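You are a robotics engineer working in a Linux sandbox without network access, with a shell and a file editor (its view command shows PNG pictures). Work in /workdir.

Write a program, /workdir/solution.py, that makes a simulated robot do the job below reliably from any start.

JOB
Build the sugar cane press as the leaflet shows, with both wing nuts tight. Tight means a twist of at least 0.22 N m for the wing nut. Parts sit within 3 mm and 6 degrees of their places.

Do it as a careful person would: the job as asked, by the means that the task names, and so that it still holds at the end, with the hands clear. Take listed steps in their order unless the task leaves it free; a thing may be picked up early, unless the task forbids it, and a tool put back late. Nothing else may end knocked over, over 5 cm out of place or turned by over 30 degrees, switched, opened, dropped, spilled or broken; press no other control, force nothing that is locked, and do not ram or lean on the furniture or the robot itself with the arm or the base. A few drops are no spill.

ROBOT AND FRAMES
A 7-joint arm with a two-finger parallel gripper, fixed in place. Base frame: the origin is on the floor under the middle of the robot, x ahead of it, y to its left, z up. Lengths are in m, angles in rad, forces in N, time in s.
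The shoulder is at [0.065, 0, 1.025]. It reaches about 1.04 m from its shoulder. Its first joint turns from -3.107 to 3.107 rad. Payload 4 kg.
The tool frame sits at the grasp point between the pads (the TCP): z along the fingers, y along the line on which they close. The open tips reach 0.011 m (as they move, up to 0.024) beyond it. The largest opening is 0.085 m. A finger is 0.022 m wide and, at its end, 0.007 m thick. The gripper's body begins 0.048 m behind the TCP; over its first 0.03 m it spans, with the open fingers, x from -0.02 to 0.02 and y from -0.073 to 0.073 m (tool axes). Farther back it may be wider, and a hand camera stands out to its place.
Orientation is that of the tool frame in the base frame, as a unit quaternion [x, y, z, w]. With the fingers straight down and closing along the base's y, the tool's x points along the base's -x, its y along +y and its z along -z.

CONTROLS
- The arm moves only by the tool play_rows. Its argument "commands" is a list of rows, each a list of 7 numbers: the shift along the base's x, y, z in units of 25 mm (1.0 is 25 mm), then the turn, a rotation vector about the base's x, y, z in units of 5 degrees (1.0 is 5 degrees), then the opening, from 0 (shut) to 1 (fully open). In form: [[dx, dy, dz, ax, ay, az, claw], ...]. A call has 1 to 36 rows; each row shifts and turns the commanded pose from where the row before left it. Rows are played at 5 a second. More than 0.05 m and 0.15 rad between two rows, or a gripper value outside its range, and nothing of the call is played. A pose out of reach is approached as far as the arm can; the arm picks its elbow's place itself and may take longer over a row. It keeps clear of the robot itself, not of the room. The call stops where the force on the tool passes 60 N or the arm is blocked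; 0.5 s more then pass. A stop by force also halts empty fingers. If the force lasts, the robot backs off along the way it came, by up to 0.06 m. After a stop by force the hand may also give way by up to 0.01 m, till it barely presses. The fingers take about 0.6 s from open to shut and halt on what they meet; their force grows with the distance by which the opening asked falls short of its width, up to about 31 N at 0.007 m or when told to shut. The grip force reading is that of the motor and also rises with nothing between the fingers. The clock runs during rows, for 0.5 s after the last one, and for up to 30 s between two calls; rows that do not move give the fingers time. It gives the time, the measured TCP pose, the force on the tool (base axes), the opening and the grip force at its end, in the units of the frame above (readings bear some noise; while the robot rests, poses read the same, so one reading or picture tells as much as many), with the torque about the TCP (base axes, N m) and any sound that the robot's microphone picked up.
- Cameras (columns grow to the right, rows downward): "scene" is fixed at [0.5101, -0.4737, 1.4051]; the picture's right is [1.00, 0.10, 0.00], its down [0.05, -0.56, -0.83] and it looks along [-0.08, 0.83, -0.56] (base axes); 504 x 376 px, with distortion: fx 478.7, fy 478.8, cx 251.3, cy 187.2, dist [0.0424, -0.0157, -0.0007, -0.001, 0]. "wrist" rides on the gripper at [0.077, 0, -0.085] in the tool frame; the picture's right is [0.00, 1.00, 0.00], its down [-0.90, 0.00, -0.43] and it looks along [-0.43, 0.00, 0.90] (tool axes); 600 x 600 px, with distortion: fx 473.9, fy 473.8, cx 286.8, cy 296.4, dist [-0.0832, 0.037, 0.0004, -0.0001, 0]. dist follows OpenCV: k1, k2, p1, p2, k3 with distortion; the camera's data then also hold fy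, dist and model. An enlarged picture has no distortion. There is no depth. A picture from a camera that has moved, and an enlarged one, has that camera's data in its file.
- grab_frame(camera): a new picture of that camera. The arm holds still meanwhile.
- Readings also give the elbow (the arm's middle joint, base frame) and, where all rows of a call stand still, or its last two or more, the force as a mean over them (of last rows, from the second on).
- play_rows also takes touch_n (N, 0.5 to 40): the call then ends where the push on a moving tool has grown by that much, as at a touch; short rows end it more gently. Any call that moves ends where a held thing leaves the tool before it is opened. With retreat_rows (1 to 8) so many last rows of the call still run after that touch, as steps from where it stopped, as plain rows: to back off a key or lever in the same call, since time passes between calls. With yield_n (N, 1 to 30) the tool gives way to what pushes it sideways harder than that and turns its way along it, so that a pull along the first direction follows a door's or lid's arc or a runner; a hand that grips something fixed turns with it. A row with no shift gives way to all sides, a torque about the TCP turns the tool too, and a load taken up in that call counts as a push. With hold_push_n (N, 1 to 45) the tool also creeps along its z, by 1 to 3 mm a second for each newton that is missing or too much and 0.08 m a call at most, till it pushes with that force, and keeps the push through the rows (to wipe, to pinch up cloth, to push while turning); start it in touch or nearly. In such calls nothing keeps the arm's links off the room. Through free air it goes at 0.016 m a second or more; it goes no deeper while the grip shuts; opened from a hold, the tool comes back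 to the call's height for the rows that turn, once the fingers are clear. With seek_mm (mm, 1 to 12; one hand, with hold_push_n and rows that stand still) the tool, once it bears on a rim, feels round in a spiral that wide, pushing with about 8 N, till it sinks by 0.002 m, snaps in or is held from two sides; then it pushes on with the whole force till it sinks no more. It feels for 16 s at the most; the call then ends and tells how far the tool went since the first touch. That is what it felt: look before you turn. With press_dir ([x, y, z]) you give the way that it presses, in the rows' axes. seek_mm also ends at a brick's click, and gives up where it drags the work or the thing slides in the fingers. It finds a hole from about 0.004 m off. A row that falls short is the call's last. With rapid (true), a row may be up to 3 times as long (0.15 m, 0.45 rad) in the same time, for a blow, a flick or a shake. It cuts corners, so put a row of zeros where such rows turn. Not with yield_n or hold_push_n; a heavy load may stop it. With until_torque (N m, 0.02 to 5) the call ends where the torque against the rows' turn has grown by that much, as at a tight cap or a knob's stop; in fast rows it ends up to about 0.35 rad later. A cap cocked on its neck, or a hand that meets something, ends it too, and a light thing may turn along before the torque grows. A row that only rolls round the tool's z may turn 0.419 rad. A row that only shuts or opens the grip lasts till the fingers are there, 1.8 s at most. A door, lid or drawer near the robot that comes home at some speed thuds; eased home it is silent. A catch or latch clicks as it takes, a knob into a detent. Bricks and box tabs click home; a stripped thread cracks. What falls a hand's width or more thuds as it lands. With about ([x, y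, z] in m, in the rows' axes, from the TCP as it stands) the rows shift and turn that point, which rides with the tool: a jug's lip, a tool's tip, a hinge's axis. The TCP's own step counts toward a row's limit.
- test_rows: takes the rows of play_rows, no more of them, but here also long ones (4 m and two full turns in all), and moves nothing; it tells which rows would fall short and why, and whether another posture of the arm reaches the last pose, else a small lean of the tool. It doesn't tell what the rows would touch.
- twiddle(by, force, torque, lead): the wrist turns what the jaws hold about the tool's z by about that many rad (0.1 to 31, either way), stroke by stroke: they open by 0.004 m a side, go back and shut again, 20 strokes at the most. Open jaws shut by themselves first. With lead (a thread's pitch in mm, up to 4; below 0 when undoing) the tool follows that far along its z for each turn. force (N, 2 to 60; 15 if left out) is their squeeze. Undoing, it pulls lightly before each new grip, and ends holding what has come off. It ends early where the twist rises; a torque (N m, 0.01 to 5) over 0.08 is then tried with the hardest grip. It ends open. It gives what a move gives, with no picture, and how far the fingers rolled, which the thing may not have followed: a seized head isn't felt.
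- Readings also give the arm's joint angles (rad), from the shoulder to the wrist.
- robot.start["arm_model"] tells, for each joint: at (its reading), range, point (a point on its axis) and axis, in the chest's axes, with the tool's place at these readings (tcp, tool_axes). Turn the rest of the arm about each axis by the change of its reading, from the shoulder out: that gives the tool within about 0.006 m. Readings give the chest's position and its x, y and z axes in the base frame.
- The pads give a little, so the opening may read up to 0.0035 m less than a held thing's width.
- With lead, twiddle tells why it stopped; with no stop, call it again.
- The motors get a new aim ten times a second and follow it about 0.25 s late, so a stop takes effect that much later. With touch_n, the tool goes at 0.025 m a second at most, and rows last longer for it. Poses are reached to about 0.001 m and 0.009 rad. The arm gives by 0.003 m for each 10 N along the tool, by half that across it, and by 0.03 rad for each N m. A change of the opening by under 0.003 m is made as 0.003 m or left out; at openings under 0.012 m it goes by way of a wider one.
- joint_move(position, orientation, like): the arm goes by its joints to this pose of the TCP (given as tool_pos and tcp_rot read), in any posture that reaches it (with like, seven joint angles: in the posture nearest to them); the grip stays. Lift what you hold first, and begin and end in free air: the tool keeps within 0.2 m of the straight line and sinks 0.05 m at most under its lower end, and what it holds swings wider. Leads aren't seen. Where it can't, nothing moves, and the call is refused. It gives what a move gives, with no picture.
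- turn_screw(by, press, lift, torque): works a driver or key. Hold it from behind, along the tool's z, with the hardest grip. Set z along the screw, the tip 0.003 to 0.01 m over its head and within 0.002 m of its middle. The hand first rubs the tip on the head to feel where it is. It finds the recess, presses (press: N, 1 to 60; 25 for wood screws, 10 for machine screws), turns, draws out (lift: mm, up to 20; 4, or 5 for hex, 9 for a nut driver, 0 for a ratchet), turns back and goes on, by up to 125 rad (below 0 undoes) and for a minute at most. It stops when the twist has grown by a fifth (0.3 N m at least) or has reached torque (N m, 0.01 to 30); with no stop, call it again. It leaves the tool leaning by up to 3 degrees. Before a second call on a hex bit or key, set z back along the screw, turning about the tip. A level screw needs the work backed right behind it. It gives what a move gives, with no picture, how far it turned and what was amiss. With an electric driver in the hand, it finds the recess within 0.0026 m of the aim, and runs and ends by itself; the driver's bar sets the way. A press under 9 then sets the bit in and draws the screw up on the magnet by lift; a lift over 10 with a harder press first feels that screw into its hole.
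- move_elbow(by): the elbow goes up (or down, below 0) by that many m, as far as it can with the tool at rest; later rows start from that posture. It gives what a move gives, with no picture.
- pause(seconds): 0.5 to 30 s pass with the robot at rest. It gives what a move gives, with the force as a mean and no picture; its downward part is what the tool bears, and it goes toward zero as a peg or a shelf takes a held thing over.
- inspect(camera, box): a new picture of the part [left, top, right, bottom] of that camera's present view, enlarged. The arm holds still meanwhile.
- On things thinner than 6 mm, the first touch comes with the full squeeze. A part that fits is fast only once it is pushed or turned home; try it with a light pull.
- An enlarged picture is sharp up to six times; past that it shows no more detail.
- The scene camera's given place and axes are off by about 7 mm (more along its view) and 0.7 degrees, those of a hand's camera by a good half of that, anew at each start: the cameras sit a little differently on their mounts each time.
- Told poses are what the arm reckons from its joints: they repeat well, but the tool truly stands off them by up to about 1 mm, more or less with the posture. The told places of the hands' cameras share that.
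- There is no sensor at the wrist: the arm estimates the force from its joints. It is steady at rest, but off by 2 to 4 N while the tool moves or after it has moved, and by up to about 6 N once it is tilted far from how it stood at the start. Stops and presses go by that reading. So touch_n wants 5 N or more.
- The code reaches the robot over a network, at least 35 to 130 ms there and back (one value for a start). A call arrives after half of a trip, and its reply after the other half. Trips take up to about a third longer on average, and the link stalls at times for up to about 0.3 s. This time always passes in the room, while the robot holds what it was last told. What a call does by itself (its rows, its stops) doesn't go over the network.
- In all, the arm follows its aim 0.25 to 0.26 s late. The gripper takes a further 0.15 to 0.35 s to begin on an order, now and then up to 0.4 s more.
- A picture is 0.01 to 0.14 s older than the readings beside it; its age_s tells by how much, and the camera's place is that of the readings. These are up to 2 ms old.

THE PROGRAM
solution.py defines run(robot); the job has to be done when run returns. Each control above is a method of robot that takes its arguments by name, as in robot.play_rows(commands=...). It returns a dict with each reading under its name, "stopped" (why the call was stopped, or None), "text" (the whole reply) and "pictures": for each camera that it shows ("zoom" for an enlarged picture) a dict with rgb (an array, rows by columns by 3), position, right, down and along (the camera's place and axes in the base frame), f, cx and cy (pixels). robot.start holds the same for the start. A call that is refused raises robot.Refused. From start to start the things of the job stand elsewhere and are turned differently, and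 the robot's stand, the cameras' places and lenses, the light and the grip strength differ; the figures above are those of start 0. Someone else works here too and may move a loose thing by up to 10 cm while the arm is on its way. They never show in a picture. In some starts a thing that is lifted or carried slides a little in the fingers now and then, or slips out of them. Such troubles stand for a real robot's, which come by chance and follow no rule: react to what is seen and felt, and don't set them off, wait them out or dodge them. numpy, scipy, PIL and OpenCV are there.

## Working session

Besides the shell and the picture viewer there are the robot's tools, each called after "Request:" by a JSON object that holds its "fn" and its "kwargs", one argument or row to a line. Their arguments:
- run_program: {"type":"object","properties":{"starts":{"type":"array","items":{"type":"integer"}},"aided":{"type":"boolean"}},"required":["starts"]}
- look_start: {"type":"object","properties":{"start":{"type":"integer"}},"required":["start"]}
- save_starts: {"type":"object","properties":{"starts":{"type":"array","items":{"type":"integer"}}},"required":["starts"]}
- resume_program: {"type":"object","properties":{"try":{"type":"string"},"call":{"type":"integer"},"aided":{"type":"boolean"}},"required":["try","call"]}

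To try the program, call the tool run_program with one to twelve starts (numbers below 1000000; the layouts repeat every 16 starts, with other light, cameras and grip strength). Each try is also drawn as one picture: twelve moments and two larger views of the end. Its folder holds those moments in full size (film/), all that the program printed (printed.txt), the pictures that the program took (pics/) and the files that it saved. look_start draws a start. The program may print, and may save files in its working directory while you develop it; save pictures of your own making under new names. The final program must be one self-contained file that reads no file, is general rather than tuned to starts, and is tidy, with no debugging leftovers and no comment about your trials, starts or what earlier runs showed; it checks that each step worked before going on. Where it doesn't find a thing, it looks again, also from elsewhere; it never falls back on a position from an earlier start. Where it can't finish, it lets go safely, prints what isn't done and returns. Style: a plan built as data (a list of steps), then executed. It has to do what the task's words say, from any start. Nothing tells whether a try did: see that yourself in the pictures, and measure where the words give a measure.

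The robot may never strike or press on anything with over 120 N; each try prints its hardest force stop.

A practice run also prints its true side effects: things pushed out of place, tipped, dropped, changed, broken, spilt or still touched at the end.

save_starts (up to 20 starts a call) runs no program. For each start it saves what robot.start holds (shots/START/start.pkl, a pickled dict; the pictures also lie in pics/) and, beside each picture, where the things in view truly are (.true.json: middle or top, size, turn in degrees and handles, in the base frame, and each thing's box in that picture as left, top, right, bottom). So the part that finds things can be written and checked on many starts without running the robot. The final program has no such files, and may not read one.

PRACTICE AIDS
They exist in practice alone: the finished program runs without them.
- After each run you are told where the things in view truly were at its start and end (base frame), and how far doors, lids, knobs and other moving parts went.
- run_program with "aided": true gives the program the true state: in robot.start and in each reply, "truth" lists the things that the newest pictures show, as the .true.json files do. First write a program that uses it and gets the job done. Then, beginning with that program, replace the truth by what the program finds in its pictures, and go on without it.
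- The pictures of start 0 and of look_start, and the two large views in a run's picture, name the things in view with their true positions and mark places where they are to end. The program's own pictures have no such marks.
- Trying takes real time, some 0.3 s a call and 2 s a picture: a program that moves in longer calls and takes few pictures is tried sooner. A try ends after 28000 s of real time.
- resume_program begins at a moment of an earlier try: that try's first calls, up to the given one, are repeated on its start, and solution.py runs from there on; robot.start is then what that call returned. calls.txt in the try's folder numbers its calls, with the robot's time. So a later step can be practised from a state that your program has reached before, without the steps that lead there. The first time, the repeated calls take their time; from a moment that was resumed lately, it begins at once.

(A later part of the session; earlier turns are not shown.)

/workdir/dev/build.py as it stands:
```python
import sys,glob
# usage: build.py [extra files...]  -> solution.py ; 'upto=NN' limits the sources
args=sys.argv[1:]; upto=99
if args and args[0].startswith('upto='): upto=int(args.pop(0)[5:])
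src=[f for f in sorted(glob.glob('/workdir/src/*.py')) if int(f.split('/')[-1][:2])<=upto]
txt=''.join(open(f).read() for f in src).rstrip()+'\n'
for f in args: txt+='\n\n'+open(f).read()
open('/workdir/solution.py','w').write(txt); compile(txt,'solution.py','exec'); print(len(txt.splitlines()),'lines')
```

```bash
cd /workdir && cat src/80_builder.py; cat dev/log.py
```

```text
# ---------------------------------------------------------------- building
class Step(NamedTuple):
    """One thing to do; lengths in mm and turns in degrees, in the base's frame."""
    name: str
    action: str
    kind: str
    at: tuple
    height: float
    entry: float = 0.0  # how far above its seat the part first meets the press
    turn: float = 0.0
    guide: str = ""     # the kind of the part that it goes onto, if it is aimed at that


SPINDLES = (("back", KING, 0), ("left", LEFT, 11.25), ("right", RIGHT, 11.25))
POSTS = tuple(zip(("left", "right"), STUDS))
PLAN = [
    *(Step(f"fit the lower {side} bush", "slide", "bush", at, 17, 11.6) for side, at, _ in SPINDLES),
    *(Step(f"fit the {side} roller", "slide", "roller", at, 18.6, 18, turn) for side, at, turn in SPINDLES),
    Step("fit the top plate", "slide", "plate", (0, 0), 99.5, 47.6),
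    *(Step(f"fit the upper {side} bush", "slide", "bush", at, 99.9, 46.7, guide="roller") for side, at, _ in SPINDLES),
    *(Step(f"put on the {side} wing nut", "slide", "nut", at, 118.2, 7.5) for side, at in POSTS),
    *(Step(f"tighten the {side} wing nut", "tighten", "nut", at, 111.5) for side, at in POSTS),
    *(Step(f"fit the {side} gear", "key", "gear", at, 119.5, 27.1, turn, "roller") for side, at, turn in SPINDLES),
    Step("fit the turning bar", "key", "bar", KING, 131.5, 15, guide="gear"),
]
ATTEMPTS = 8
HOME = 2.2 * MM
PITCH = 1.25 * MM
WINGS = SITES["nut"][0]
ANY_TURN = {"nut": range(0, 180, 15), "roller": (0, 30, 60)}


def alike(seat, T, folds):
    """Of the seat's alike turns, the one nearest to pose T."""
    turn = yaw_of(inv(seat) @ T)
    return seat @ pose(R=rz(turn - wrap(turn, 2 * np.pi / folds) if folds else turn))


class Builder(Handler):
    """Fits parts to the press."""

    def seat(self, step):
        return self.scout.base.T @ pose(np.array([*step.at, step.height]) * MM, rz(step.turn * DEG))

    def built(self, kind, at):
        place = apply(self.scout.base.T, np.array([*at, 0]) * MM)
        return min((t for t in self.bench.built if t.kind == kind), key=lambda t: norm((t.middle - place)[:2]))

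    def sight_base(self):
        """Sees where the press stands, past the held part; looks again from higher up if it has been moved."""
        arm, scout = self.arm, self.scout
        if not scout.track_base(arm.look(scout.base.middle, 0.1), [self.load]):
            self.move(*column(arm, arm.T, arm.T[2, 3] + 0.15))
            scout.refind_base(arm.look(), [self.load])
            raise Trouble("the press is not where it was seen")

    def sight_built(self, thing, height, radius):
        view = self.arm.look(apply(thing.T, UP * height), radius)
        return fit(thing, [view], (2, 1, 0.5), [self.load] + self.bench.around(thing), RESTING)

    def hover(self, step, rise):
        """Holds the part that far over its seat and looks at both; returns the seat."""
        S = seating(self.arm, self.bench, step.kind, shifted(self.seat(step), UP * 1.5 * MM), self.grip)
        if S is None:
            raise Trouble(f"the {step.kind} sits badly in the fingers")
        T = shifted(S @ self.grip.T, UP * rise)
        self.travel(self.arm.within_reach(shifted(T, T[:3, 1] * 0.025 * (step.kind == "bar"))))
        self.sight_load()
        self.sight_base()
        return alike(self.seat(step), S, self.held.shape.folds)

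    def aim(self, step):
        """Brings the part over its seat; returns the pose to lower it to."""
        low = step.entry * MM + 0.055
        high = max(t.points[:, 2].max() for t in self.bench.built) + 0.03 - self.seat(step)[2, 3]
        if high > low + 0.02:
            self.hover(step, high)
        S = self.hover(step, low)
        if step.guide:
            guide = self.built(step.guide, step.at)
            self.sight_built(guide, guide.shape.high[2] - 0.012, 0.03)
            S[:2, 3] = guide.T[:2, 3]
            if step.action == "key":
                S = turned(S, rz(wrap(yaw_of(guide.T) - yaw_of(S), np.pi / 2)), S[:3, 3])
        return S

    def height_over(self, S):
        return self.load.T[2, 3] - S[2, 3]

    def lower(self, S, rise):
        """Lowers the part gently to that far above pose S, or till it bears on something."""
        self.move(self.tool_at(S, rise), step=0.002, touch_n=9)

    def feel_in(self, S, depth):
        """Lowers the part to that far above pose S, feeling round wherever it bears on a rim; tells whether it got there."""
        for _ in range(4):
            self.lower(S, depth or -3 * MM)
            height = self.height_over(S)
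            if height < depth + HOME:
                return True
            self.arm.seek()
            self.check_hold()
            if self.height_over(S) > height - 1.5 * MM:
                return False
            S[:2, 3] = self.load.T[:2, 3]
            if self.height_over(S) < depth + HOME:
                return True
        return False

    def enter(self, step, depth):
        """Gets the part in, to that far above its seat, aiming anew if need be; returns the seat as felt."""
        for twist in (0, 4, -4) if step.action == "key" else (0, 0):
            S = self.aim(step) @ pose(R=rz(twist * DEG))
            self.move(self.tool_at(S, step.entry * MM + 0.010), step=0.025)
            if self.feel_in(S, depth):
                return S
            self.lift_clear()
        raise Trouble(f"the {step.kind} does not go in")

    def mesh(self, step, S, engaged):
        """Turns a gear or the bar on its square to where it belongs, and lowers it."""
        self.move(self.tool_at(S, engaged), step=0.004)
        S = turned(S, rz(wrap(yaw_of(self.seat(step)) - yaw_of(S), np.pi / 2)), S[:3, 3])
        for twist in np.array([0, 2, -2, 4, -4, 7, -7, 10, -10]) * DEG if step.kind == "gear" else (0, 0):
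            tried = turned(S, rz(twist), S[:3, 3])
            self.move(self.tool_at(tried, engaged), step=0.004, turn=0.05)
            self.lower(tried, -3 * MM)
            if self.height_over(S) < HOME:
                return
        raise Trouble(f"the {step.kind} does not go down")

    def seen_in_place(self, step, turn):
        """The step's part, turned by about that much, if a look shows it in its place; else None."""
        seat = self.seat(step)
        parts = [Thing(step.kind, pose(seat[:3, 3], rz(turn + more * DEG))) for more in ANY_TURN.get(step.kind, (0,))]
        view, others = self.picture(parts[0]), [t for t in self.bench.around(parts[0]) if t in self.bench.built]
        part = max((fit(t, [view], (3, 1.5, 0.8), others, SEATED) for t in parts), key=lambda t: t.score)
        askew = abs(yaw_of(inv(alike(seat, part.T, 2)) @ part.T)) * (step.kind == "bar")
        in_place = norm((part.T - seat)[:3, 3]) < 3 * MM and askew < 4.5 * DEG
        return part if in_place and part.score * filling(view, part, others)[0] > 1.3 * REAL else None

    def let_go(self, step):
        """Lets go of the part and counts it as built if it is seen in its place."""
        turn = yaw_of(self.load.T)
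        self.release()
        part = self.seen_in_place(step, turn)
        if part is None:
            raise Trouble(f"the {step.kind} is not seen in its place")
        self.bench.built.append(part)

    def slide(self, step):
        self.fetch(step.kind, self.seat(step))
        self.enter(step, 0)
        self.let_go(step)

    def key(self, step):
        self.fetch(step.kind, self.seat(step))
        engaged = (step.entry - 11) * MM
        self.mesh(step, self.enter(step, engaged), engaged)
        self.let_go(step)

    def sight_nut(self, nut):
        """Sees how high a nut stands on its stud, and which way its wings point."""
        view, others = self.picture(nut), self.bench.around(nut)
        options = [Thing("nut", nut.T @ pose(UP * rise * MM, rz(turn * DEG))) for rise in (0, 3) for turn in ANY_TURN["nut"]]
        seen = max((fit(t, [view], (2, 1), others, ON_STUD) for t in options), key=lambda t: t.score)
        if seen.score < 1.5 * REAL:
            raise Trouble("the nut is not seen on its stud")
        nut.T = pose(seen.T[:3, 3], rz(yaw_of(seen.T)))

    def astride(self, nut):
        """The tool's pose at a nut's wings that leaves the last joint the most room for turning it."""
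        middle = apply(nut.T, np.array(WINGS.middle) * MM)
        at = middle + UP * (fingertip(WINGS.span[0] * MM) - WINGS.depth * MM)
        poses = [self.arm.leaning(tool_pose(at, yaw_of(nut.T) + side * np.pi / 2), middle, 0.0) for side in (1, -1)]
        return min(poses, key=lambda T: abs(self.arm.joints(T)[6] - 0.8))

    def stroke(self, nut, most, step):
        """Pinches a nut's wings and turns it on; tells whether it bound. Ends open."""
        arm, width, T = self.arm, WINGS.span[0] * MM, self.astride(nut)
        turn = wrap(yaw_of(inv(arm.T) @ T) - arm.joints(arm.T)[6] + arm.joints(T)[6]) + arm.joints(arm.T)[6] - arm.joints(T)[6]
        arm.roll(turn, 0.4)
        self.move(T, step=0.005)
        arm.grip(width - 8 * MM)
        before, gap = arm.T, arm.gap
        if abs(gap - width) > 3 * MM:
            raise Trouble("the nut's wings are not between the fingers")
        turn = min(most, max(arm.q[6] + 2.0, 1.0))
        bound = arm.roll(turn, step, **({"until_torque": 0.4} if step > 0.1 else {})) or arm.gap < gap - 0.8 * MM
        turn = wrap(yaw_of(inv(before) @ arm.T) - turn / 2) + turn / 2
        arm.grip(width + 9 * MM)
        nut.T = nut.T @ pose(-UP * PITCH * turn / (2 * np.pi), rz(-turn))
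        return bool(bound)

    def tighten(self, step):
        """Turns a nut down till it binds, and on slowly till the pads slip on its wings, which takes about 0.4 N m."""
        arm, nut, seat = self.arm, self.built("nut", step.at), self.seat(step)
        arm.asked_gap = WINGS.span[0] * MM + 9 * MM
        self.travel(arm.within_reach(shifted(self.astride(nut), UP * 0.035)))
        self.scout.track_base(arm.look(self.scout.base.middle, 0.1))
        self.sight_nut(nut)
        self.move(self.astride(nut), step=0.003, touch_n=8)
        bound = False
        for _ in range(30):
            firming, bound = bound, self.stroke(nut, *((0.5, 0.025) if bound else (np.pi, 0.3)))
            nut.T[2, 3] = max(nut.T[2, 3], seat[2, 3])
            if bound:
                self.sight_nut(nut)
                if firming and nut.T[2, 3] < seat[2, 3] + 1.5 * MM:
                    return self.draw_off()
        raise Trouble("the nut does not come tight")

    def free_hand(self):
        """Puts down what the hand holds, opens it and draws it off."""
        if self.held:
            self.set_aside()
        else:
            self.arm.grip(max(self.arm.gap + 8 * MM, self.width + 2 * PLAYS[-1]))
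            self.draw_off()

    def recover(self, step, wanted):
        """Frees the hand and looks at everything anew; tells whether the step's part has come to its place after all."""
        arm, scout, place = self.arm, self.scout, self.arm.T[:3, 3] * [1, 1, 0] + UP * self.bench.top
        self.free_hand()
        arm.asked_gap = OPEN
        if step.action == "tighten":
            return False
        part = Thing(step.kind, self.seat(step))
        scout.close_in(part)
        scout.watch_base(arm.look())
        part = self.seen_in_place(step, yaw_of((self.built(step.guide, step.at) if step.guide else part).T))
        if part is not None:
            self.bench.built.append(part)
            self.bench.loose = [t for t in self.bench.loose if t.kind != part.kind or norm(t.middle - part.middle) > 0.015]
            return True
        scout.look_down_at(place)
        scout.survey(wanted)
        return False

    def carry_out(self, step, wanted):
        """Does one step, trying again after each mishap; tells whether it is done."""
        for attempt in range(ATTEMPTS):
            try:
                if not (attempt and self.recover(step, wanted)):
                    getattr(self, step.action)(step)
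                return True
            except Trouble as trouble:
                print(f"To {step.name}: {trouble}.")
        return False

    def stand_back(self):
        arm = self.arm
        if self.held or arm.asked_gap == 0:
            self.free_hand()
        arm.follow(*column(arm, arm.T, max(arm.T[2, 3] + 0.01, self.bench.top + 0.32)))


def kinds_needed(steps):
    return [step.kind for step in steps if step.action != "tighten"]


def run(robot):
    arm, todo = Arm(robot), list(PLAN)
    scout = Scout(arm)
    builder = Builder(arm, scout)
    try:
        scout.get_bearings()
        scout.survey(kinds_needed(todo))
        while todo and builder.carry_out(todo[0], kinds_needed(todo)):
            todo.pop(0)
        builder.stand_back()
    except Trouble as trouble:
        print(f"Stopping: {trouble}.")
    print("Not done: " + "; ".join(step.name for step in todo) + "." if todo else "The press is built.")
import pickle as _pk, time as _tm, traceback as _tb
np.set_printoptions(precision=1,suppress=True,linewidth=200)
_S=dict(n=0,calls=0,pics=0,arm=None,t0=_tm.time(),views=[])
def show(T): return f"{T[:3,3]*1000} yaw {yaw_of(T)/DEG:.1f} lean {rotvec(swing(UP,T[:3,2]))[:2]/DEG}"
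def _say(*a):
    print(f"[{_S['arm'].state['time_s']:.0f}s c{_S['calls']}]",*a)
def _draw(view,things,others=()):
    im=view.rgb.copy()
    for th in things:
        p,t=view.edges_of(th,[o for o in list(things)+list(others) if o is not th])
        for u in view.project(apply(th.T,p)): cv2.circle(im,tuple(np.round(u*16).astype(int)),14,(0,255,255) if th.kind in('base','plate','bar') else (255,0,255),-1,cv2.LINE_AA,4)
    return im
def _snap(view,things,tag,others=()):
    cv2.imwrite(f"v{_S['calls']:04d}_{tag}.jpg",_draw(view,things,others)[...,::-1],[cv2.IMWRITE_JPEG_QUALITY,80])
def _wrap(owner,name):
    def deco(f):
        old=owner[name] if isinstance(owner,dict) else getattr(owner,name)
        new=lambda *a,**k:f(old,*a,**k)
        if isinstance(owner,dict): owner[name]=new
        else: setattr(owner,name,new)
    return deco
@_wrap(Arm,'__init__')
def _(old,s,robot): old(s,robot); _S['arm']=s
@_wrap(Arm,'call')
def _(old,s,control,**k):
    _S['calls']+=1; r=old(s,control,**k); st=s.state
    snd=[l for l in st['text'].splitlines() if 'sound' in l.lower() or 'heard' in l.lower()]
    if (r and not 'touch_n' in k) or snd or control not in('play_rows',): _say('   call',control,'stop:',(r or '')[:90],'F',np.array(st['ft_force']),'gap',round(st['finger_gap']*1000,1),f'q3 {s.q[2]:.2f}',snd or '')
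    return r
@_wrap(Arm,'look')
def _(old,s,*a):
    _S['calls']+=1; _S['pics']+=1; v=_S['view']=old(s,*a); _S['prev']=_S.get('last'); _S['last']=v
    _S['views'].append((_S['calls'],v.f,v.centre,v.told,s.T,s.gap)); return v
def _rel(s,T): return show(inv(s.bench.board.T)@T)
@_wrap(Scout,'get_bearings')
def _(old,s):
    old(s); c=s.arm.camera; _say('bearings base',show(s.base.T),'cam',c.error[:3,3]*1000,rotvec(c.error)/DEG*10,'front',round(s.bench.front,3),'leaflet',[_rel(s,t.T) for t in s.bench.fixed[2:]])
@_wrap(Scout,'scan')
def _(old,s,*a):
    before=list(s.bench.loose); v=old(s,*a); f=lambda t:f"{t.kind}{np.round(apply(inv(s.bench.board.T),t.middle)*1000).astype(int).tolist()}t{tilt_of(t.T)/DEG:.0f}m{t.merit:.2f}"
    ch=['-'+f(t) for t in before if t not in s.bench.loose]+['+'+f(t) for t in s.bench.loose if t not in before]
    if ch: _say('  scan',' '.join(ch)); _snap(v,s.bench.loose,'scan',s.bench.built)
    return v
@_wrap(Scout,'survey')
def _(old,s,*a): old(s,*a); _say('survey',dict(Counter(t.kind for t in s.bench.loose)))
@_wrap(Scout,'study')
def _(old,s,part):
    m=part.middle; p=old(s,part); _say(f'  study {p.kind} score {p.score:.2f} moved {norm(p.middle-m)*1000:.1f} tilt {tilt_of(p.T)/DEG:.0f}',_rel(s,p.T)); _snap(_S['last'],[p],'study',s.bench.around(p)); return p
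@_wrap(globals(),'plan_taking')
def _(old,arm,bench,part,seat):
    t=_tm.time(); r=old(arm,bench,part,seat)
    if r: g,up=r; _say(f"  plan w{g.width*1000:.1f} play {g.play*1000:.1f} lean {180-tilt_of(part.T@g.T)/DEG:.0f} up {up if up is None else round(between(up,UP)/DEG)} {_tm.time()-t:.1f}s")
    else: _pk.dump(([(t.kind,t.T) for t in bench.fixed],[(t.kind,t.T) for t in bench.built],[(t.kind,t.T) for t in bench.loose if t is not part],(part.kind,part.T),seat,arm.q),open(f"stuck{_S['calls']}.pkl",'wb'))
    return r
@_wrap(globals(),'fit')
def _(old,thing,views,reaches,others=(),sure=FREE):
    T0,m=thing.T,thing.middle; r=old(thing,views,reaches,others,sure); who=sys._getframe(2).f_code.co_name
    if who in('pick','track_base','sight_built') or who=='watch_base' and thing.score<0.42:
        _say(f"   {who} {thing.kind} {thing.score:.2f} shift {(thing.middle-m)*1000} turn {rotvec(thing.T@inv(T0))/DEG}"); _snap(views[-1],[thing],who,others)
    return r
import sys
@_wrap(Handler,'sight_load')
def _(old,s):
    T0,m=s.held.T,s.held.middle
    try: old(s)
    finally:
        if s.held: l=s.load; fit(l,[_S['last']],(0.8,)); _say(f"   load {l.score:.2f} gap {s.arm.gap*1000:.1f} shift {(s.held.middle-m)*1000} turn {rotvec(s.held.T@inv(T0))/DEG}"); _snap(_S['last'],[s.load],'load')
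@_wrap(Handler,'move')
def _(old,s,*poses,**k):
    r=old(s,*poses,**k)
    if 'touch_n' in k: _say(f"   guarded{k['touch_n']} {'TOUCH' if r else 'free'} left {(s.arm.T[:3,3]-poses[-1][:3,3])*1000} F {np.array(s.arm.state['ft_force'])}")
    elif norm(s.arm.T[:3,3]-poses[-1][:3,3])>0.002 and not r: _say('   SHORT',(s.arm.T[:3,3]-poses[-1][:3,3])*1000,s.arm.q)
    return r
@_wrap(Handler,'put_down')
def _(old,s,*up):
    p=old(s,*up); _say('  put',_rel(s,p.T)); return p
def _save(s,name):
    pack=lambda ts:[(t.kind,t.T,getattr(t,'merit',1),t.score) for t in ts]; a=s.arm; b=s.bench
    _pk.dump(dict(arm={k:v for k,v in a.__dict__.items() if k not in('robot','state','camera')},err=a.camera.error,cast=a.camera.cast,fixed=pack(b.fixed),built=pack(b.built),loose=pack(b.loose),front=b.front,held=s.held and pack([s.held]),width=s.width,calls=_S['calls'],step=_S.get('step')),open(name+'.pkl','wb'))
def _load(robot,f):
    st=_pk.load(open(f,'rb')); a=Arm.__new__(Arm); a.__dict__.update(st['arm']); a.robot=robot; a.state=robot.start; a.camera=Camera(); a.camera.error=st['err']; a.camera.cast=st['cast']; _S['arm']=a; _S['calls']=st['calls']; _S['step']=st.get('step') or 10
    def un(ps):
        out=[]
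        for k,T,m,sc in ps: t=Thing(k,T); t.merit,t.score=m,sc; out.append(t)
        return out
    sc=Scout(a); fx=un(st['fixed']); b=sc.bench=Bench(fx[0]); b.fixed,b.built,b.loose,b.front=fx,un(st['built']),un(st['loose']),st['front']
    s=Builder(a,sc); s.held=st['held'] and un(st['held'])[0]; s.width=st['width']; return s
@_wrap(Builder,'carry_out')
def _(old,s,step,wanted):
    _say('==',step.name); _S['step']=PLAN.index(step); _save(s,f"ck{_S['calls']}"); return old(s,step,wanted)
@_wrap(Builder,'recover')
def _(old,s,*a):
    _say('!! recover'); _save(s,f"rc{_S['calls']}"); return old(s,*a)
@_wrap(globals(),'filling')
def _(old,view,thing,others):
    r=old(view,thing,others)
    if sys._getframe(2).f_code.co_name=='seen_in_place': _say(f"   placed {thing.kind} {thing.score:.2f} fill {r[0]:.2f} shown {r[1]:.2f}"); _snap(view,[thing],'placed',others)
    return r
@_wrap(Builder,'seen_in_place')
def _(old,s,step,turn):
    r=old(s,step,turn); _say('   in place:',r and show(inv(s.seat(step))@r.T)); r or _snap(_S['last'],[],'notplaced'); return r
@_wrap(Builder,'sight_nut')
def _(old,s,nut):
    T=nut.T
    try: old(s,nut)
    finally: _say('   nut',show(inv(T)@nut.T),f"height {(nut.T[2,3]-s.scout.base.T[2,3])*1000-111.5:.1f}"); _snap(_S['last'],[nut],'nut')
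@_wrap(Arm,'roll')
def _(old,s,angle,step,**k):
    g=s.gap; r=old(s,angle,step,**k); st=s.state
    if step<0.39: _say(f"   roll {angle:.2f} gap {g*1000:.1f}>{s.gap*1000:.1f} F {np.array(st['ft_force'])} M {np.round(st['ft_torque'],2).tolist()} q7 {s.q[6]:.2f} q3 {s.q[2]:.2f} gf {st['grip_force']}")
    return r
@_wrap(Arm,'seek')
def _(old,s):
    p=s.T[:3,3]; old(s); _say('   SEEK',(s.T[:3,3]-p)*1000)
def _resume(path,recover=False):
    def run(robot):
        try:
            b=_load(robot,path); todo=PLAN[_S['step']:]
            if recover and b.recover(todo[0],kinds_needed(todo)): todo.pop(0)
            while todo and b.carry_out(todo[0],kinds_needed(todo)): todo.pop(0)
            b.stand_back(); print('LEFT',[s.name for s in todo])
        except Exception: print(_tb.format_exc()[-1500:])
    return run
@_wrap(globals(),'run')
def _(old,robot):
    try: old(robot)
    except Exception: print(_tb.format_exc()[-1500:])
    finally:
        _pk.dump(_S['views'],open('views.pkl','wb')); _say('END pics',_S['pics'],f"real {_tm.time()-_S['t0']:.0f}s")
```

```bash
cd /workdir && python3 dev/build.py dev/log.py && wc -l solution.py && ls runs | tail -5
```

```text
2017 lines
2017 solution.py
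032_start3
033_start3
034_start3
035_start3
036_start3
```

Request:
{"fn": "run_program", "kwargs": {
  "starts": [32,33,34,36]
}}

```text
start 32: the program ran to its end; ended at 1261 s after 1020 calls; force stops 0; side effects: none; picture: runs/037_start32/film.png
truly, at the start (base frame, m): red press base middle [0.524, 0.402, 0.817], turned 48.0 degrees; brass bush middle [0.332, 0.282, 0.762], turned 78.0 degrees; brass bush middle [0.189, 0.421, 0.762], turned -93.0 degrees; fluted roller middle [0.42, 0.485, 0.816], turned -53.0 degrees; iron gear middle [0.622, 0.109, 0.758], turned -36.0 degrees; brass bush middle [0.133, 0.46, 0.753], turned -37.0 degrees; brass bush middle [0.348, 0.458, 0.762], turned 68.0 degrees; fluted roller middle [0.144, 0.701, 0.816], turned 113.0 degrees; iron gear middle [0.479, 0.148, 0.758], turned -176.0 degrees; brass bush middle [0.344, 0.689, 0.762], turned -135.0 degrees; brass bush middle [0.325, 0.638, 0.762], turned -142.0 degrees; fluted roller middle [0.254, 0.696, 0.816], turned -87.0 degrees; iron gear middle [0.557, 0.222, 0.758], turned 59.0 degrees; red top plate middle [0.718, 0.293, 0.766], turned -45.0 degrees; turning bar middle [0.364, 0.322, 0.787], turned -45.0 degrees; wing nut middle [0.535, 0.097, 0.76], turned 89.0 degrees
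truly, at the end (base frame, m): red press base middle [0.524, 0.402, 0.817], turned 48.0 degrees; fluted roller middle [0.505, 0.419, 0.84], turned -42.0 degrees; iron gear middle [0.549, 0.423, 0.882], turned 60.0 degrees; fluted roller middle [0.548, 0.423, 0.84], turned 61.0 degrees; iron gear middle [0.508, 0.375, 0.882], turned -120.0 degrees; fluted roller middle [0.507, 0.375, 0.84], turned -120.0 degrees; iron gear middle [0.504, 0.418, 0.882], turned 50.0 degrees; red top plate middle [0.516, 0.409, 0.862], turned 49.0 degrees; turning bar middle [0.505, 0.418, 0.923], turned -131.0 degrees; wing nut middle [0.577, 0.478, 0.879], turned -146.0 degrees; wing nut middle [0.455, 0.34, 0.879], turned -149.0 degrees; green work board middle [0.445, 0.403, 0.756], turned -45.0 degrees; bar rest middle [0.367, 0.325, 0.762], turned -45.0 degrees
-0.1 -0. ]
[1171s c935]    load 0.82 gap 48.0 shift [ 0.4  0.1 -0.4] turn [0.1 0.1 0. ]
[1171s c936]    track_base base 0.61 shift [-0.2 -0.2 -0. ] turn [-0.   0.  -0.1]
[1171s c937]    sight_built roller 0.37 shift [0.6 0.2 0. ] turn [ 0.  -0.   4.7]
[1176s c939]    guarded9 free left [-0.5  0.5 -0.7] F [-0.6 -1.2 -0.4]
[1181s c943]    guarded9 free left [ 0.  -0.9  3.1] F [-0.6  1.3  0. ]
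[1185s c947]    placed gear 0.80 fill 0.82 shown 0.87
[1185s c947]    in place: [-0.1 -0.4 -0. ] yaw 0.3 lean [-0. -0.]
[1185s c947] == fit the right gear
[1192s c956]   study gear score 0.82 moved 2.0 tilt 0 [331.3 -82.8   0. ] yaw -171.2 lean [-0.  -0.1]
[1192s c956]   plan w48.1 play 6.0 lean 0 up None 0.2s
[1195s c958]    pick gear 0.77 shift [-0.2 -0.2  0. ] turn [-0.3  0.1  0. ]
[1198s c960]    guarded8 free left [ 0.3 -0.7 -0.2] F [-0.6 -0.8  0.1]
[1202s c964]    load 0.80 gap 48.0 shift [ 0.3 -0.3 -0.7] turn [-0.1  0.   0. ]
[1206s c966]    load 0.77 gap 48.0 shift [0.3 0.6 0.3] turn [-0.   0.1 -0. ]
[1206s c967]    track_base base 0.61 shift [-0.   0.4 -0. ] turn [ 0.   0.  -0.1]
[1206s c968]    sight_built roller 0.56 shift [ 0.2 -0.2  0. ] turn [-0.   0.  -1.1]
[1211s c970]    guarded9 free left [-0.  -0.3 -0.9] F [-0.2  0.5 -0.6]
[1216s c974]    guarded9 free left [ 0.1 -0.1  2.4] F [-0.1 -1.7  2.9]
[1220s c978]    placed gear 0.76 fill 0.85 shown 0.87
[1220s c978]    in place: [0.9 0.8 0. ] yaw 179.8 lean [ 0.2 -0.1]
[1220s c978] == fit the turning bar
[1225s c980]    call joint_move stop:  F [0.5 0.3 0. ] gap 85.0 q3 -0.07 
[1234s c997]   study bar score 0.67 moved 1.5 tilt 0 [  -0.9 -115.1    2.3] yaw 180.0 lean [0.1 0. ]
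[1234s c997]   plan w18.0 play 6.0 lean 0 up None 0.0s
[1237s c999]    pick bar 0.76 shift [-0.8  0.8  0. ] turn [-0.4 -0.6 -0. ]
[1240s c1001]    guarded8 free left [ 0.2  0.2 -0.2] F [-1.2 -2.   0.4]
[1243s c1005]    load 0.77 gap 17.9 shift [-0.  -0.   0.4] turn [ 0.  -0.7  0. ]
[1247s c1007]    load 0.71 gap 17.9 shift [ 0.  -0.6 -0.1] turn [0.2 0.  0.2]
[1247s c1008]    track_base base 0.52 shift [-0.1 -0.3 -0. ] turn [0.  0.  0.1]
[1247s c1009]    sight_built gear 0.67 shift [-0.2  0.4 -0. ] turn [ 0.  -0.   1.9]
[1252s c1011]    guarded9 free left [ 0.2  0.6 -0.1] F [-0.3 -0.6 -1.8]
[1256s c1015]    guarded9 free left [ 0.6 -0.5  3.8] F [-0.9  1.4 -0.3]
[1260s c1019]    placed bar 0.66 fill 0.72 shown 0.61
[1260s c1019]    in place: [-0.3 -0.9  0. ] yaw -0.1 lean [0.1 0.7]
The press is built.
[1261s c1020] END pics 453 real 1353s

start 33: the program ran to its end; ended at 1195 s after 950 calls; force stops 0; side effects: none; picture: runs/037_start33/film.png
truly, at the start (base frame, m): red press base middle [0.435, 0.463, 0.817], turned -45.0 degrees; brass bush middle [0.38, 0.639, 0.762], turned 31.0 degrees; brass bush middle [0.025, 0.569, 0.753], turned 81.0 degrees; fluted roller middle [0.168, 0.486, 0.816], turned 37.0 degrees; iron gear middle [0.484, 0.261, 0.758], turned -67.0 degrees; brass bush middle [0.054, 0.666, 0.762], turned -4.0 degrees; brass bush middle [0.185, 0.665, 0.762], turned 50.0 degrees; fluted roller middle [0.301, 0.459, 0.773], turned -132.0 degrees; iron gear middle [0.559, 0.529, 0.758], turned -22.0 degrees; brass bush middle [0.26, 0.776, 0.762], turned -76.0 degrees; brass bush middle [0.262, 0.673, 0.762], turned 160.0 degrees; fluted roller middle [0.203, 0.732, 0.816], turned 173.0 degrees; iron gear middle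 [0.657, 0.244, 0.758], turned 56.0 degrees; red top plate middle [0.682, 0.329, 0.766], turned -45.0 degrees; turning bar middle [0.329, 0.357, 0.787], turned -45.0 degrees; wing nut middle [0.605, 0.082, 0.76], turned -92.0 degrees
truly, at the end (base frame, m): red press base middle [0.435, 0.463, 0.817], turned -45.0 degrees; iron gear middle [0.409, 0.48, 0.882], turned -123.0 degrees; fluted roller middle [0.453, 0.436, 0.84], turned 148.0 degrees; iron gear middle [0.453, 0.481, 0.882], turned -44.0 degrees; fluted roller middle [0.41, 0.48, 0.84], turned 148.0 degrees; iron gear middle [0.454, 0.436, 0.882], turned 147.0 degrees; red top plate middle [0.442, 0.469, 0.862], turned -45.0 degrees; turning bar middle [0.453, 0.481, 0.923], turned -44.0 degrees; wing nut middle [0.507, 0.405, 0.879], turned 111.0 degrees; wing nut middle [0.377, 0.535, 0.879], turned 111.0 degrees; green work board middle [0.41, 0.438, 0.756], turned -45.0 degrees; bar rest middle [0.332, 0.36, 0.762], turned -45.0 degrees
8.1 shift [ 1.4  0.7 -0.6] turn [ 0.2  0.  -0. ]
[1118s c881]    load 0.79 gap 48.1 shift [ 0.6 -0.1 -0.3] turn [0.2 0.2 0.1]
[1118s c882]    track_base base 0.56 shift [ 0.2 -0.3 -0. ] turn [-0.  -0.  -0.1]
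[1118s c883]    sight_built roller 0.47 shift [ 0.5 -0.1 -0. ] turn [ 0.  -0.   4.7]
[1122s c885]    guarded9 free left [ 0.   0.3 -1.1] F [ 0.1 -0.2 -0.7]
[1128s c889]    guarded9 free left [-0.7  0.6  2.6] F [0.5 0.5 0.9]
[1131s c893]    placed gear 0.75 fill 0.85 shown 0.88
[1131s c893]    in place: [-0.   0.1  0. ] yaw -89.6 lean [-0.1 -0.3]
[1131s c893] == fit the right gear
[1134s c896]   scan -nut[297, 65, 12]t65m0.23
[1138s c900]   study gear score 0.72 moved 2.8 tilt 0 [311.7  36.4   0. ] yaw -169.2 lean [ 0. -0.]
[1138s c900]   plan w48.1 play 6.0 lean 0 up None 0.2s
[1140s c902]    pick gear 0.73 shift [-0.5  0.1  0. ] turn [-0.1  0.2 -0. ]
[1143s c904]    guarded8 free left [ 0.5  0.2 -0.2] F [-1.2  0.1  1.2]
[1147s c908]    load 0.76 gap 48.1 shift [ 0.   0.4 -0.7] turn [-0.1  0.  -0.1]
[1151s c910]    load 0.84 gap 48.1 shift [-0.8 -0.1 -0.3] turn [ 0.1 -0.1  0.2]
[1151s c911]    track_base base 0.61 shift [-0.3  0.5 -0. ] turn [ 0. -0. -0.]
[1151s c912]    sight_built roller 0.49 shift [ 0.7 -0.8 -0. ] turn [ 0.   0.  -0.3]
[1156s c914]    guarded9 free left [-0.  -0.5 -0.4] F [-1.5  1.6  0.3]
[1161s c918]    guarded9 free left [0.2 0.5 3. ] F [-1.3  1.   0.8]
[1164s c922]    placed gear 0.73 fill 0.82 shown 0.88
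[1164s c922]    in place: [1.1 0.  0. ] yaw -89.3 lean [ 0.4 -0.1]
[1164s c922] == fit the turning bar
[1170s c928]   study bar score 0.64 moved 1.4 tilt 0 [  -0.8 -115.9    1.9] yaw 0.1 lean [-0.3  0. ]
[1170s c928]   plan w18.0 play 6.0 lean 0 up None 0.0s
[1173s c930]    pick bar 0.69 shift [-0.6 -0.5  0. ] turn [ 1.5 -1.5  0. ]
[1176s c932]    guarded8 free left [ 0.2 -0.2 -0.9] F [-0.4 -0.1  1.1]
[1179s c936]    load 0.78 gap 18.1 shift [2.4 0.5 8.5] turn [ 3.6 -0.7  0. ]
[1182s c938]    load 0.75 gap 18.1 shift [-0.1 -0.1 -0.1] turn [ 0.4  0.5 -0. ]
[1182s c939]    track_base base 0.55 shift [ 0.9  0.3 -0. ] turn [ 0.  -0.   0.2]
[1182s c940]    sight_built gear 0.73 shift [-0.5 -0.1 -0. ] turn [-0.  0.  2.]
[1188s c942]    guarded9 free left [ 0.1 -0.2 -0.4] F [-1.2  0.7 -2.7]
[1191s c945]    guarded9 free left [-0.2 -0.1  0.9] F [-3.9  0.4 -0.2]
[1194s c949]    placed bar 0.79 fill 0.85 shown 0.57
[1194s c949]    in place: [-0.6 -1.   0. ] yaw 0.8 lean [ 0.1 -0.4]
The press is built.
[1196s c950] END pics 356 real 1271s

start 34: the program ran to its end; ended at 1407 s after 1006 calls; force stops 0; side effects: none; picture: runs/037_start34/film.png
truly, at the start (base frame, m): red press base middle [0.446, 0.387, 0.817], turned -46.0 degrees; brass bush middle [0.086, 0.506, 0.762], turned -18.0 degrees; brass bush middle [0.072, 0.562, 0.762], turned 129.0 degrees; fluted roller middle [0.159, 0.545, 0.816], turned 13.0 degrees; iron gear middle [0.34, 0.195, 0.757], turned 35.0 degrees; brass bush middle [0.133, 0.647, 0.762], turned 134.0 degrees; brass bush middle [0.428, 0.559, 0.762], turned 63.0 degrees; fluted roller middle [0.109, 0.427, 0.804], turned 97.0 degrees; iron gear middle [0.501, 0.06, 0.758], turned -151.0 degrees; brass bush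 middle [0.393, 0.615, 0.762], turned 96.0 degrees; brass bush middle [0.23, 0.697, 0.762], turned -92.0 degrees; fluted roller middle [0.336, 0.655, 0.816], turned 25.0 degrees; iron gear middle [0.597, 0.013, 0.758], turned -32.0 degrees; red top plate middle [0.691, 0.248, 0.766], turned -46.0 degrees; turning bar middle [0.338, 0.282, 0.787], turned -46.0 degrees; wing nut middle [0.506, 0.201, 0.76], turned 131.0 degrees
truly, at the end (base frame, m): red press base middle [0.446, 0.386, 0.817], turned -46.0 degrees; fluted roller middle [0.421, 0.405, 0.84], turned -35.0 degrees; iron gear middle [0.463, 0.36, 0.882], turned 56.0 degrees; fluted roller middle [0.465, 0.405, 0.84], turned 44.0 degrees; iron gear middle [0.465, 0.405, 0.882], turned -47.0 degrees; fluted roller middle [0.463, 0.361, 0.84], turned -34.0 degrees; iron gear middle [0.421, 0.406, 0.882], turned -35.0 degrees; red top plate middle [0.453, 0.393, 0.862], turned -46.0 degrees; turning bar middle [0.465, 0.405, 0.923], turned -46.0 degrees; wing nut middle [0.389, 0.459, 0.879], turned 111.0 degrees; wing nut middle [0.517, 0.327, 0.879], turned 114.0 degrees; green work board middle [0.42, 0.362, 0.756], turned -46.0 degrees; bar rest middle [0.34, 0.285, 0.762], turned -46.0 degrees; cane press leaflet middle [0.492, 0.782, 0.873], turned -44.0 degrees
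    guarded8 free left [ 0.4 -0.5  0.3] F [-0.1 -0.1  1.6]
[1318s c939]    load 0.81 gap 48.0 shift [ 0.9  0.8 -0.8] turn [ 0.1 -0.2 -0.1]
[1322s c941]    load 0.68 gap 48.0 shift [-0.3  0.5  0. ] turn [-0.   0.1  0.1]
[1327s c944]    guarded6 free left [ 0.9 -1.3  2.9] F [ 0.   3.1 -0.1]
[1330s c947]   put [ 190. -125.   -0.] yaw -54.1 lean [-0.  0.]
[1336s c954]   study gear score 0.60 moved 1.1 tilt 0 [ 191.  -125.4    0. ] yaw -54.1 lean [0.  0.1]
[1336s c954]   plan w48.1 play 6.0 lean 0 up None 0.2s
[1339s c956]    pick gear 0.71 shift [-0.8 -0.3  0. ] turn [0.  0.4 0. ]
[1342s c958]    guarded8 free left [ 0.   0.1 -0.4] F [1.9 0.9 1.3]
[1346s c962]    load 0.69 gap 48.0 shift [ 0.6  1.2 -1. ] turn [-0.1 -0.1 -0.1]
[1350s c964]    load 0.83 gap 48.0 shift [ 0.6 -0.5 -0.3] turn [0.  0.2 0.1]
[1350s c965]    track_base base 0.64 shift [ 0.3  0.2 -0. ] turn [ 0.  -0.   0.1]
[1350s c966]    sight_built roller 0.52 shift [-0.  -0.1  0. ] turn [0.  0.  4.8]
[1355s c968]    guarded9 free left [ 0.2  0.1 -0.3] F [-0.4  1.9 -0.5]
[1360s c972]    guarded9 free left [-0.3  0.6  3.2] F [2.9 0.7 2.3]
[1365s c976]    placed gear 0.74 fill 0.82 shown 0.89
[1365s c976]    in place: [-0.4  0.   0. ] yaw 0.8 lean [-0.2  0.1]
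[1365s c976] == fit the turning bar
[1369s c978]    call joint_move stop:  F [2.  2.1 0.1] gap 85.1 q3 -0.05 
[1373s c983]   study bar score 0.60 moved 1.2 tilt 0 [  -0.5 -114.8    2.8] yaw 179.9 lean [-0.4  0.2]
[1373s c983]   plan w18.0 play 6.0 lean 0 up None 0.0s
[1377s c985]    pick bar 0.73 shift [-0.1  0.7 -0. ] turn [-0.3 -0.7  0.1]
[1380s c987]    guarded8 free left [ 0.  -0.3  0.3] F [0.8 2.9 0.3]
[1384s c991]    load 0.80 gap 18.0 shift [-4.2  0.3  8.6] turn [-3.4 -1.2 -0.1]
[1387s c993]    load 0.74 gap 18.0 shift [ 0.  -0.1  0.1] turn [-0.1 -0.3  0. ]
[1387s c994]    track_base base 0.71 shift [ 0.2 -0.3  0. ] turn [ 0.   0.  -0.1]
[1387s c995]    sight_built gear 0.27 shift [-1.1  0.8  0. ] turn [ 0.   0.  -2.1]
[1392s c997]    guarded9 free left [ 1.1 -0.1  5.5] F [0.8 0.5 0.6]
[1398s c998]    call play_rows stop: stopped in row 3: it sank and bears again, or is held from two sides; the commanded pose i F [ 0.   0.7 -0.1] gap 18.0 q3 -0.17 
[1398s c998]    SEEK [  2.2  -0.4 -15.9]
[1402s c1001]    guarded9 free left [-0.7  0.5  0.1] F [ 0.7  1.4 -0.9]
[1405s c1005]    placed bar 0.72 fill 0.77 shown 0.59
[1405s c1005]    in place: [-1.   1.8  0. ] yaw 179.7 lean [ 0.2 -0.1]
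The press is built.
[1406s c1006] END pics 377 real 1522s

start 36: the program ran to its end; ended at 1352 s after 1019 calls; force stops 0; side effects: none; picture: runs/037_start36/film.png
truly, at the start (base frame, m): red press base middle [0.367, 0.46, 0.817], turned -52.0 degrees; brass bush middle [0.146, 0.378, 0.753], turned 148.0 degrees; brass bush middle [0.189, 0.792, 0.762], turned -38.0 degrees; fluted roller middle [0.024, 0.575, 0.816], turned -100.0 degrees; iron gear middle [0.579, 0.209, 0.758], turned -86.0 degrees; brass bush middle [0.194, 0.554, 0.762], turned -40.0 degrees; brass bush middle [0.008, 0.707, 0.75], turned 19.0 degrees; fluted roller middle [0.417, 0.594, 0.816], turned 138.0 degrees; iron gear middle [0.513, 0.052, 0.758], turned -121.0 degrees; brass bush middle [0.229, 0.661, 0.762], turned -113.0 degrees; brass bush middle [0.242, 0.752, 0.762], turned -32.0 degrees; fluted roller middle [0.304, 0.649, 0.816], turned 135.0 degrees; iron gear middle [0.659, 0.105, 0.758], turned -119.0 degrees; red top plate middle [0.646, 0.282, 0.766], turned -46.0 degrees; turning bar middle [0.293, 0.32, 0.787], turned -46.0 degrees; wing nut middle [0.457, 0.142, 0.76], turned 4.0 degrees
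truly, at the end (base frame, m): red press base middle [0.367, 0.461, 0.817], turned -52.0 degrees; fluted roller middle [0.382, 0.433, 0.84], turned -132.0 degrees; iron gear middle [0.388, 0.477, 0.882], turned -51.0 degrees; iron gear middle [0.383, 0.432, 0.882], turned 49.0 degrees; fluted roller middle [0.343, 0.481, 0.84], turned 139.0 degrees; iron gear middle [0.343, 0.481, 0.882], turned -131.0 degrees; red top plate middle [0.374, 0.467, 0.862], turned -52.0 degrees; turning bar middle [0.388, 0.477, 0.923], turned -52.0 degrees; wing nut middle [0.431, 0.394, 0.879], turned -81.0 degrees; wing nut middle [0.318, 0.539, 0.879], turned -80.0 degrees; green work board middle [0.377, 0.399, 0.756], turned -46.0 degrees; bar rest middle [0.296, 0.323, 0.762], turned -46.0 degrees; cane press leaflet middle [0.464, 0.822, 0.873], turned -52.0 degrees
 -0. ]
[1268s c947]    load 0.69 gap 48.0 shift [-0.5 -0.2 -0.5] turn [-0.2 -0.  -0.1]
[1268s c948]    track_base base 0.58 shift [-0.7 -0.4 -0. ] turn [-0.   0.  -0.1]
[1268s c949]    sight_built roller 0.39 shift [-0.3  0.2 -0. ] turn [-0.  -0.   2.5]
[1272s c951]    guarded9 free left [-0.1  0.1  0.7] F [-0.2  0.3 -0.3]
[1277s c955]    guarded9 free left [0.4 0.3 2.6] F [-0.7  0.8  2.2]
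[1280s c959]    placed gear 0.71 fill 0.86 shown 0.86
[1280s c959]    in place: [ 0.6 -0.7  0. ] yaw 89.7 lean [-0.3 -0.1]
[1280s c959] == fit the right gear
[1288s c965]   study gear score 0.68 moved 4.3 tilt 0 [ 344.1 -139.2    0.1] yaw -164.6 lean [-0.2  0.2]
[1288s c965]   plan w48.1 play 6.0 lean 0 up None 0.2s
[1290s c967]    pick gear 0.65 shift [0.1 0.7 0. ] turn [ 0.4  0.2 -0. ]
[1293s c969]    guarded8 free left [-0.6  0.4 -0.1] F [-2.   1.7  1. ]
[1297s c973]    load 0.70 gap 48.0 shift [ 0.6 -0.3 -0.3] turn [-0.1 -0.1  0.1]
[1303s c975]    load 0.76 gap 48.0 shift [1.  0.5 0. ] turn [ 0.3 -0.   0. ]
[1303s c976]    track_base base 0.52 shift [ 0.3 -0.1 -0. ] turn [-0.  0.  0.]
[1303s c977]    sight_built roller 0.45 shift [-0.2  0.3 -0. ] turn [-0.  -0.  -0.5]
[1308s c979]    guarded9 free left [ 0.1 -0.   0.1] F [-2.5  1.5 -0.4]
[1313s c983]    guarded9 free left [-0.1 -0.1  2.4] F [-3.4  1.   1.9]
[1317s c987]    placed gear 0.76 fill 0.82 shown 0.87
[1317s c987]    in place: [-0.  1.  0.] yaw -0.1 lean [-0.1  0. ]
[1317s c987] == fit the turning bar
[1321s c989]    call joint_move stop:  F [-2.   0.8 -0.6] gap 85.3 q3 -0.03 
[1325s c995]   study bar score 0.59 moved 0.9 tilt 1 [  -1.1 -114.5    1.5] yaw -179.9 lean [-0.7 -0.1]
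[1325s c995]   plan w18.0 play 6.0 lean 1 up None 0.0s
[1328s c997]    pick bar 0.66 shift [-1.2  1.2  0. ] turn [-0.4  0.7  0. ]
[1331s c999]    guarded8 free left [-0.6 -0.5 -0.2] F [-0.7  0.4  0.2]
[1335s c1003]    load 0.62 gap 18.1 shift [0.  0.1 0.2] turn [ 0.3 -0.2  0. ]
[1338s c1005]    load 0.72 gap 18.1 shift [0.  0.1 0.2] turn [ 1.2  0.1 -0.2]
[1338s c1006]    track_base base 0.57 shift [ 0.6  0.4 -0. ] turn [0.  0.  0.3]
[1338s c1007]    sight_built gear 0.74 shift [-0.9 -0.3  0. ] turn [-0.  -0.   1.8]
[1343s c1010]    guarded9 free left [-0.3 -0.1 -1.6] F [-3.4  2.3 -1.4]
[1347s c1014]    guarded9 free left [0.2 0.2 3.4] F [-1.6  1.4  0.2]
[1350s c1018]    placed bar 0.73 fill 0.88 shown 0.60
[1350s c1018]    in place: [-1.3 -0.3  0. ] yaw 179.9 lean [-0.1 -0.2]
The press is built.
[1352s c1019] END pics 380 real 1431s
```

```bash
cd /workdir && for d in runs/037_*; do echo "#### $d"; grep -E "^To |!!|SEEK|SHORT|Stopping|survey|bearings|heard|ound" $d/printed.txt | cut -c1-220; done
```

```text
#### runs/037_start32
[37s c20] bearings base [516.1 409.1 758.1] yaw 48.5 lean [0. 0.] cam [ 0.6 -0.3  0.1] [-2.  -1.3  1.1] front 0.199 leaflet ['[-281.8  217.2  -12. ] yaw -1.9 lean [-0.  0.]']
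[181s c195] survey {'bush': 6, 'roller': 3, 'bar': 1, 'gear': 3, 'plate': 1, 'nut': 3}
[352s c352]    SEEK [-1.  -0.1 -1.4]
[355s c353]    SHORT [-0.8  0.1 -4.1] [ 0.6  0.7 -0.3  1.1  0.1  1.3  0.3]
To put on the left wing nut: there is no way to take the nut.
[616s c578] !! recover
[660s c607] survey {'bar': 1, 'gear': 3, 'nut': 4}
[946s c795]    SHORT [-0.  -0.2  2.5] [ 0.6  1.1 -0.7  0.4  0.6  1.7  1.5]
#### runs/037_start33
[34s c19] bearings base [442.1 470.3 756. ] yaw -44.8 lean [0. 0.] cam [-0.4 -1.2  5.9] [-2.3 -2.7 -0.7] front 0.201 leaflet ['[-284.   209.2  -12. ] yaw -3.5 lean [0. 0.]']
[68s c75] survey {'bush': 6, 'roller': 3, 'bar': 1, 'gear': 3, 'plate': 1, 'nut': 2}
To fit the right roller: the roller is not where it was seen.
[285s c304] !! recover
[305s c321] survey {'bush': 3, 'bar': 1, 'gear': 3, 'plate': 1, 'nut': 2, 'roller': 1}
[365s c364]    SHORT [-0.3 -1.1  1.7] [ 1.   0.7  0.4  1.1 -0.2  1.4  0.3]
[388s c370]    SEEK [ 0.1  0.6 -1. ]
[392s c371]    SHORT [-0.5 -0.6 -4. ] [ 1.   0.7  0.3  1.  -0.2  1.4  0.3]
[419s c398]    SHORT [0.9 0.  2.2] [ 0.5  1.2  0.1  0.5 -0.1  1.4 -1.2]
[441s c414]    SHORT [-0.  -0.2 -2.3] [ 0.9  0.8  0.1  1.1 -0.   1.2 -1.6]
[534s c492]    SEEK [ -0.8  -1.2 -11.4]
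[920s c752]    SHORT [0.  1.2 2. ] [ 0.8  0.8  0.   1.  -0.   1.3  0.1]
#### runs/037_start34
[34s c20] bearings base [452.5 393.4 757.1] yaw -45.9 lean [0. 0.] cam [2.2 2.3 6.4] [-1.8 -1.5  4. ] front 0.203 leaflet ['[-249.9  249.8  -12. ] yaw 1.7 lean [0. 0.]']
[72s c73] survey {'bush': 6, 'roller': 3, 'plate': 1, 'bar': 1, 'gear': 3, 'nut': 2}
[91s c85]    SHORT [-0.1 -1.1 -1.8] [ 1.   1.1 -0.1  0.8  0.   1.2 -0.1]
[220s c185]    SEEK [ 0.5  0.9 -0.7]
[221s c186]    SHORT [ 0.2  0.3 -3.1] [ 0.9  0.7  0.2  1.2 -0.1  1.2  0.1]
[247s c195]    SEEK [ 1.   0.7 -1. ]
[249s c196]    SHORT [-0.2  0.2 -2.8] [ 0.9  0.7  0.2  1.2 -0.1  1.2  0.1]
To fit the back roller: the roller does not go in.
[249s c196] !! recover
[281s c219] survey {'bush': 3, 'roller': 3, 'plate': 1, 'bar': 1, 'gear': 3, 'nut': 2}
[329s c250]    SEEK [ 0.5  0.2 -1.1]
[331s c251]    SHORT [-0.3 -1.2 -4.2] [ 0.8  0.7  0.   1.2 -0.   1.2 -0. ]
[357s c260]    SEEK [ 0.2 -0.1 -0.8]
[359s c261]    SHORT [-0.8 -0.1 -2.8] [ 0.8  0.7  0.   1.2  0.   1.2 -0. ]
To fit the back roller: the roller does not go in.
[359s c261] !! recover
[393s c285] survey {'bush': 3, 'roller': 3, 'plate': 1, 'bar': 1, 'gear': 3, 'nut': 2}
[1398s c998]    SEEK [  2.2  -0.4 -15.9]
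#### runs/037_start36
[35s c21] bearings base [374.8 466.7 758. ] yaw -52.1 lean [0. 0.] cam [-4.3 -3.   2.2] [ 1.5 -0.1  0.2] front 0.197 leaflet ['[-257.9  280.7  -12. ] yaw -4.5 lean [-0.  0.]']
[55s c56] survey {'bush': 6, 'roller': 3, 'bar': 1, 'gear': 3, 'nut': 3, 'plate': 1}
[225s c225]    SHORT [-0.5  0.6  2.5] [ 1.2  1.1 -0.1  0.4  0.1  1.6 -0.4]
[226s c227]    SHORT [ 1.2 -0.7 -2.7] [ 1.2  1.1 -0.1  0.4  0.1  1.6 -0.4]
[289s c268]    SEEK [ 1.1  0.3 -0.6]
[293s c269]    SHORT [-0.3  0.  -3.4] [ 0.9  0.6 -0.1  1.2  0.1  1.3 -0.1]
[318s c278]    SEEK [ 0.3  1.  -0.9]
[322s c279]    SHORT [-0.7 -0.2 -3.1] [ 0.9  0.6 -0.1  1.2  0.1  1.3 -0.1]
To fit the right roller: the roller does not go in.
[322s c279] !! recover
To fit the right roller: the hand was stopped on its way.
[343s c302] !! recover
[346s c305]    SHORT [ 0.4 -0.3 -3.2] [ 1.6  0.2  0.2  1.5  0.5  1.2 -1.5]
To fit the right roller: the hand was stopped on its way.
[351s c309] !! recover
[380s c346] survey {'bush': 3, 'bar': 1, 'gear': 3, 'nut': 3, 'plate': 1, 'roller': 1}
[424s c385]    SHORT [-0.5  0.7 -2. ] [ 0.5  1.   0.   0.9 -0.   1.2 -1.3]
```

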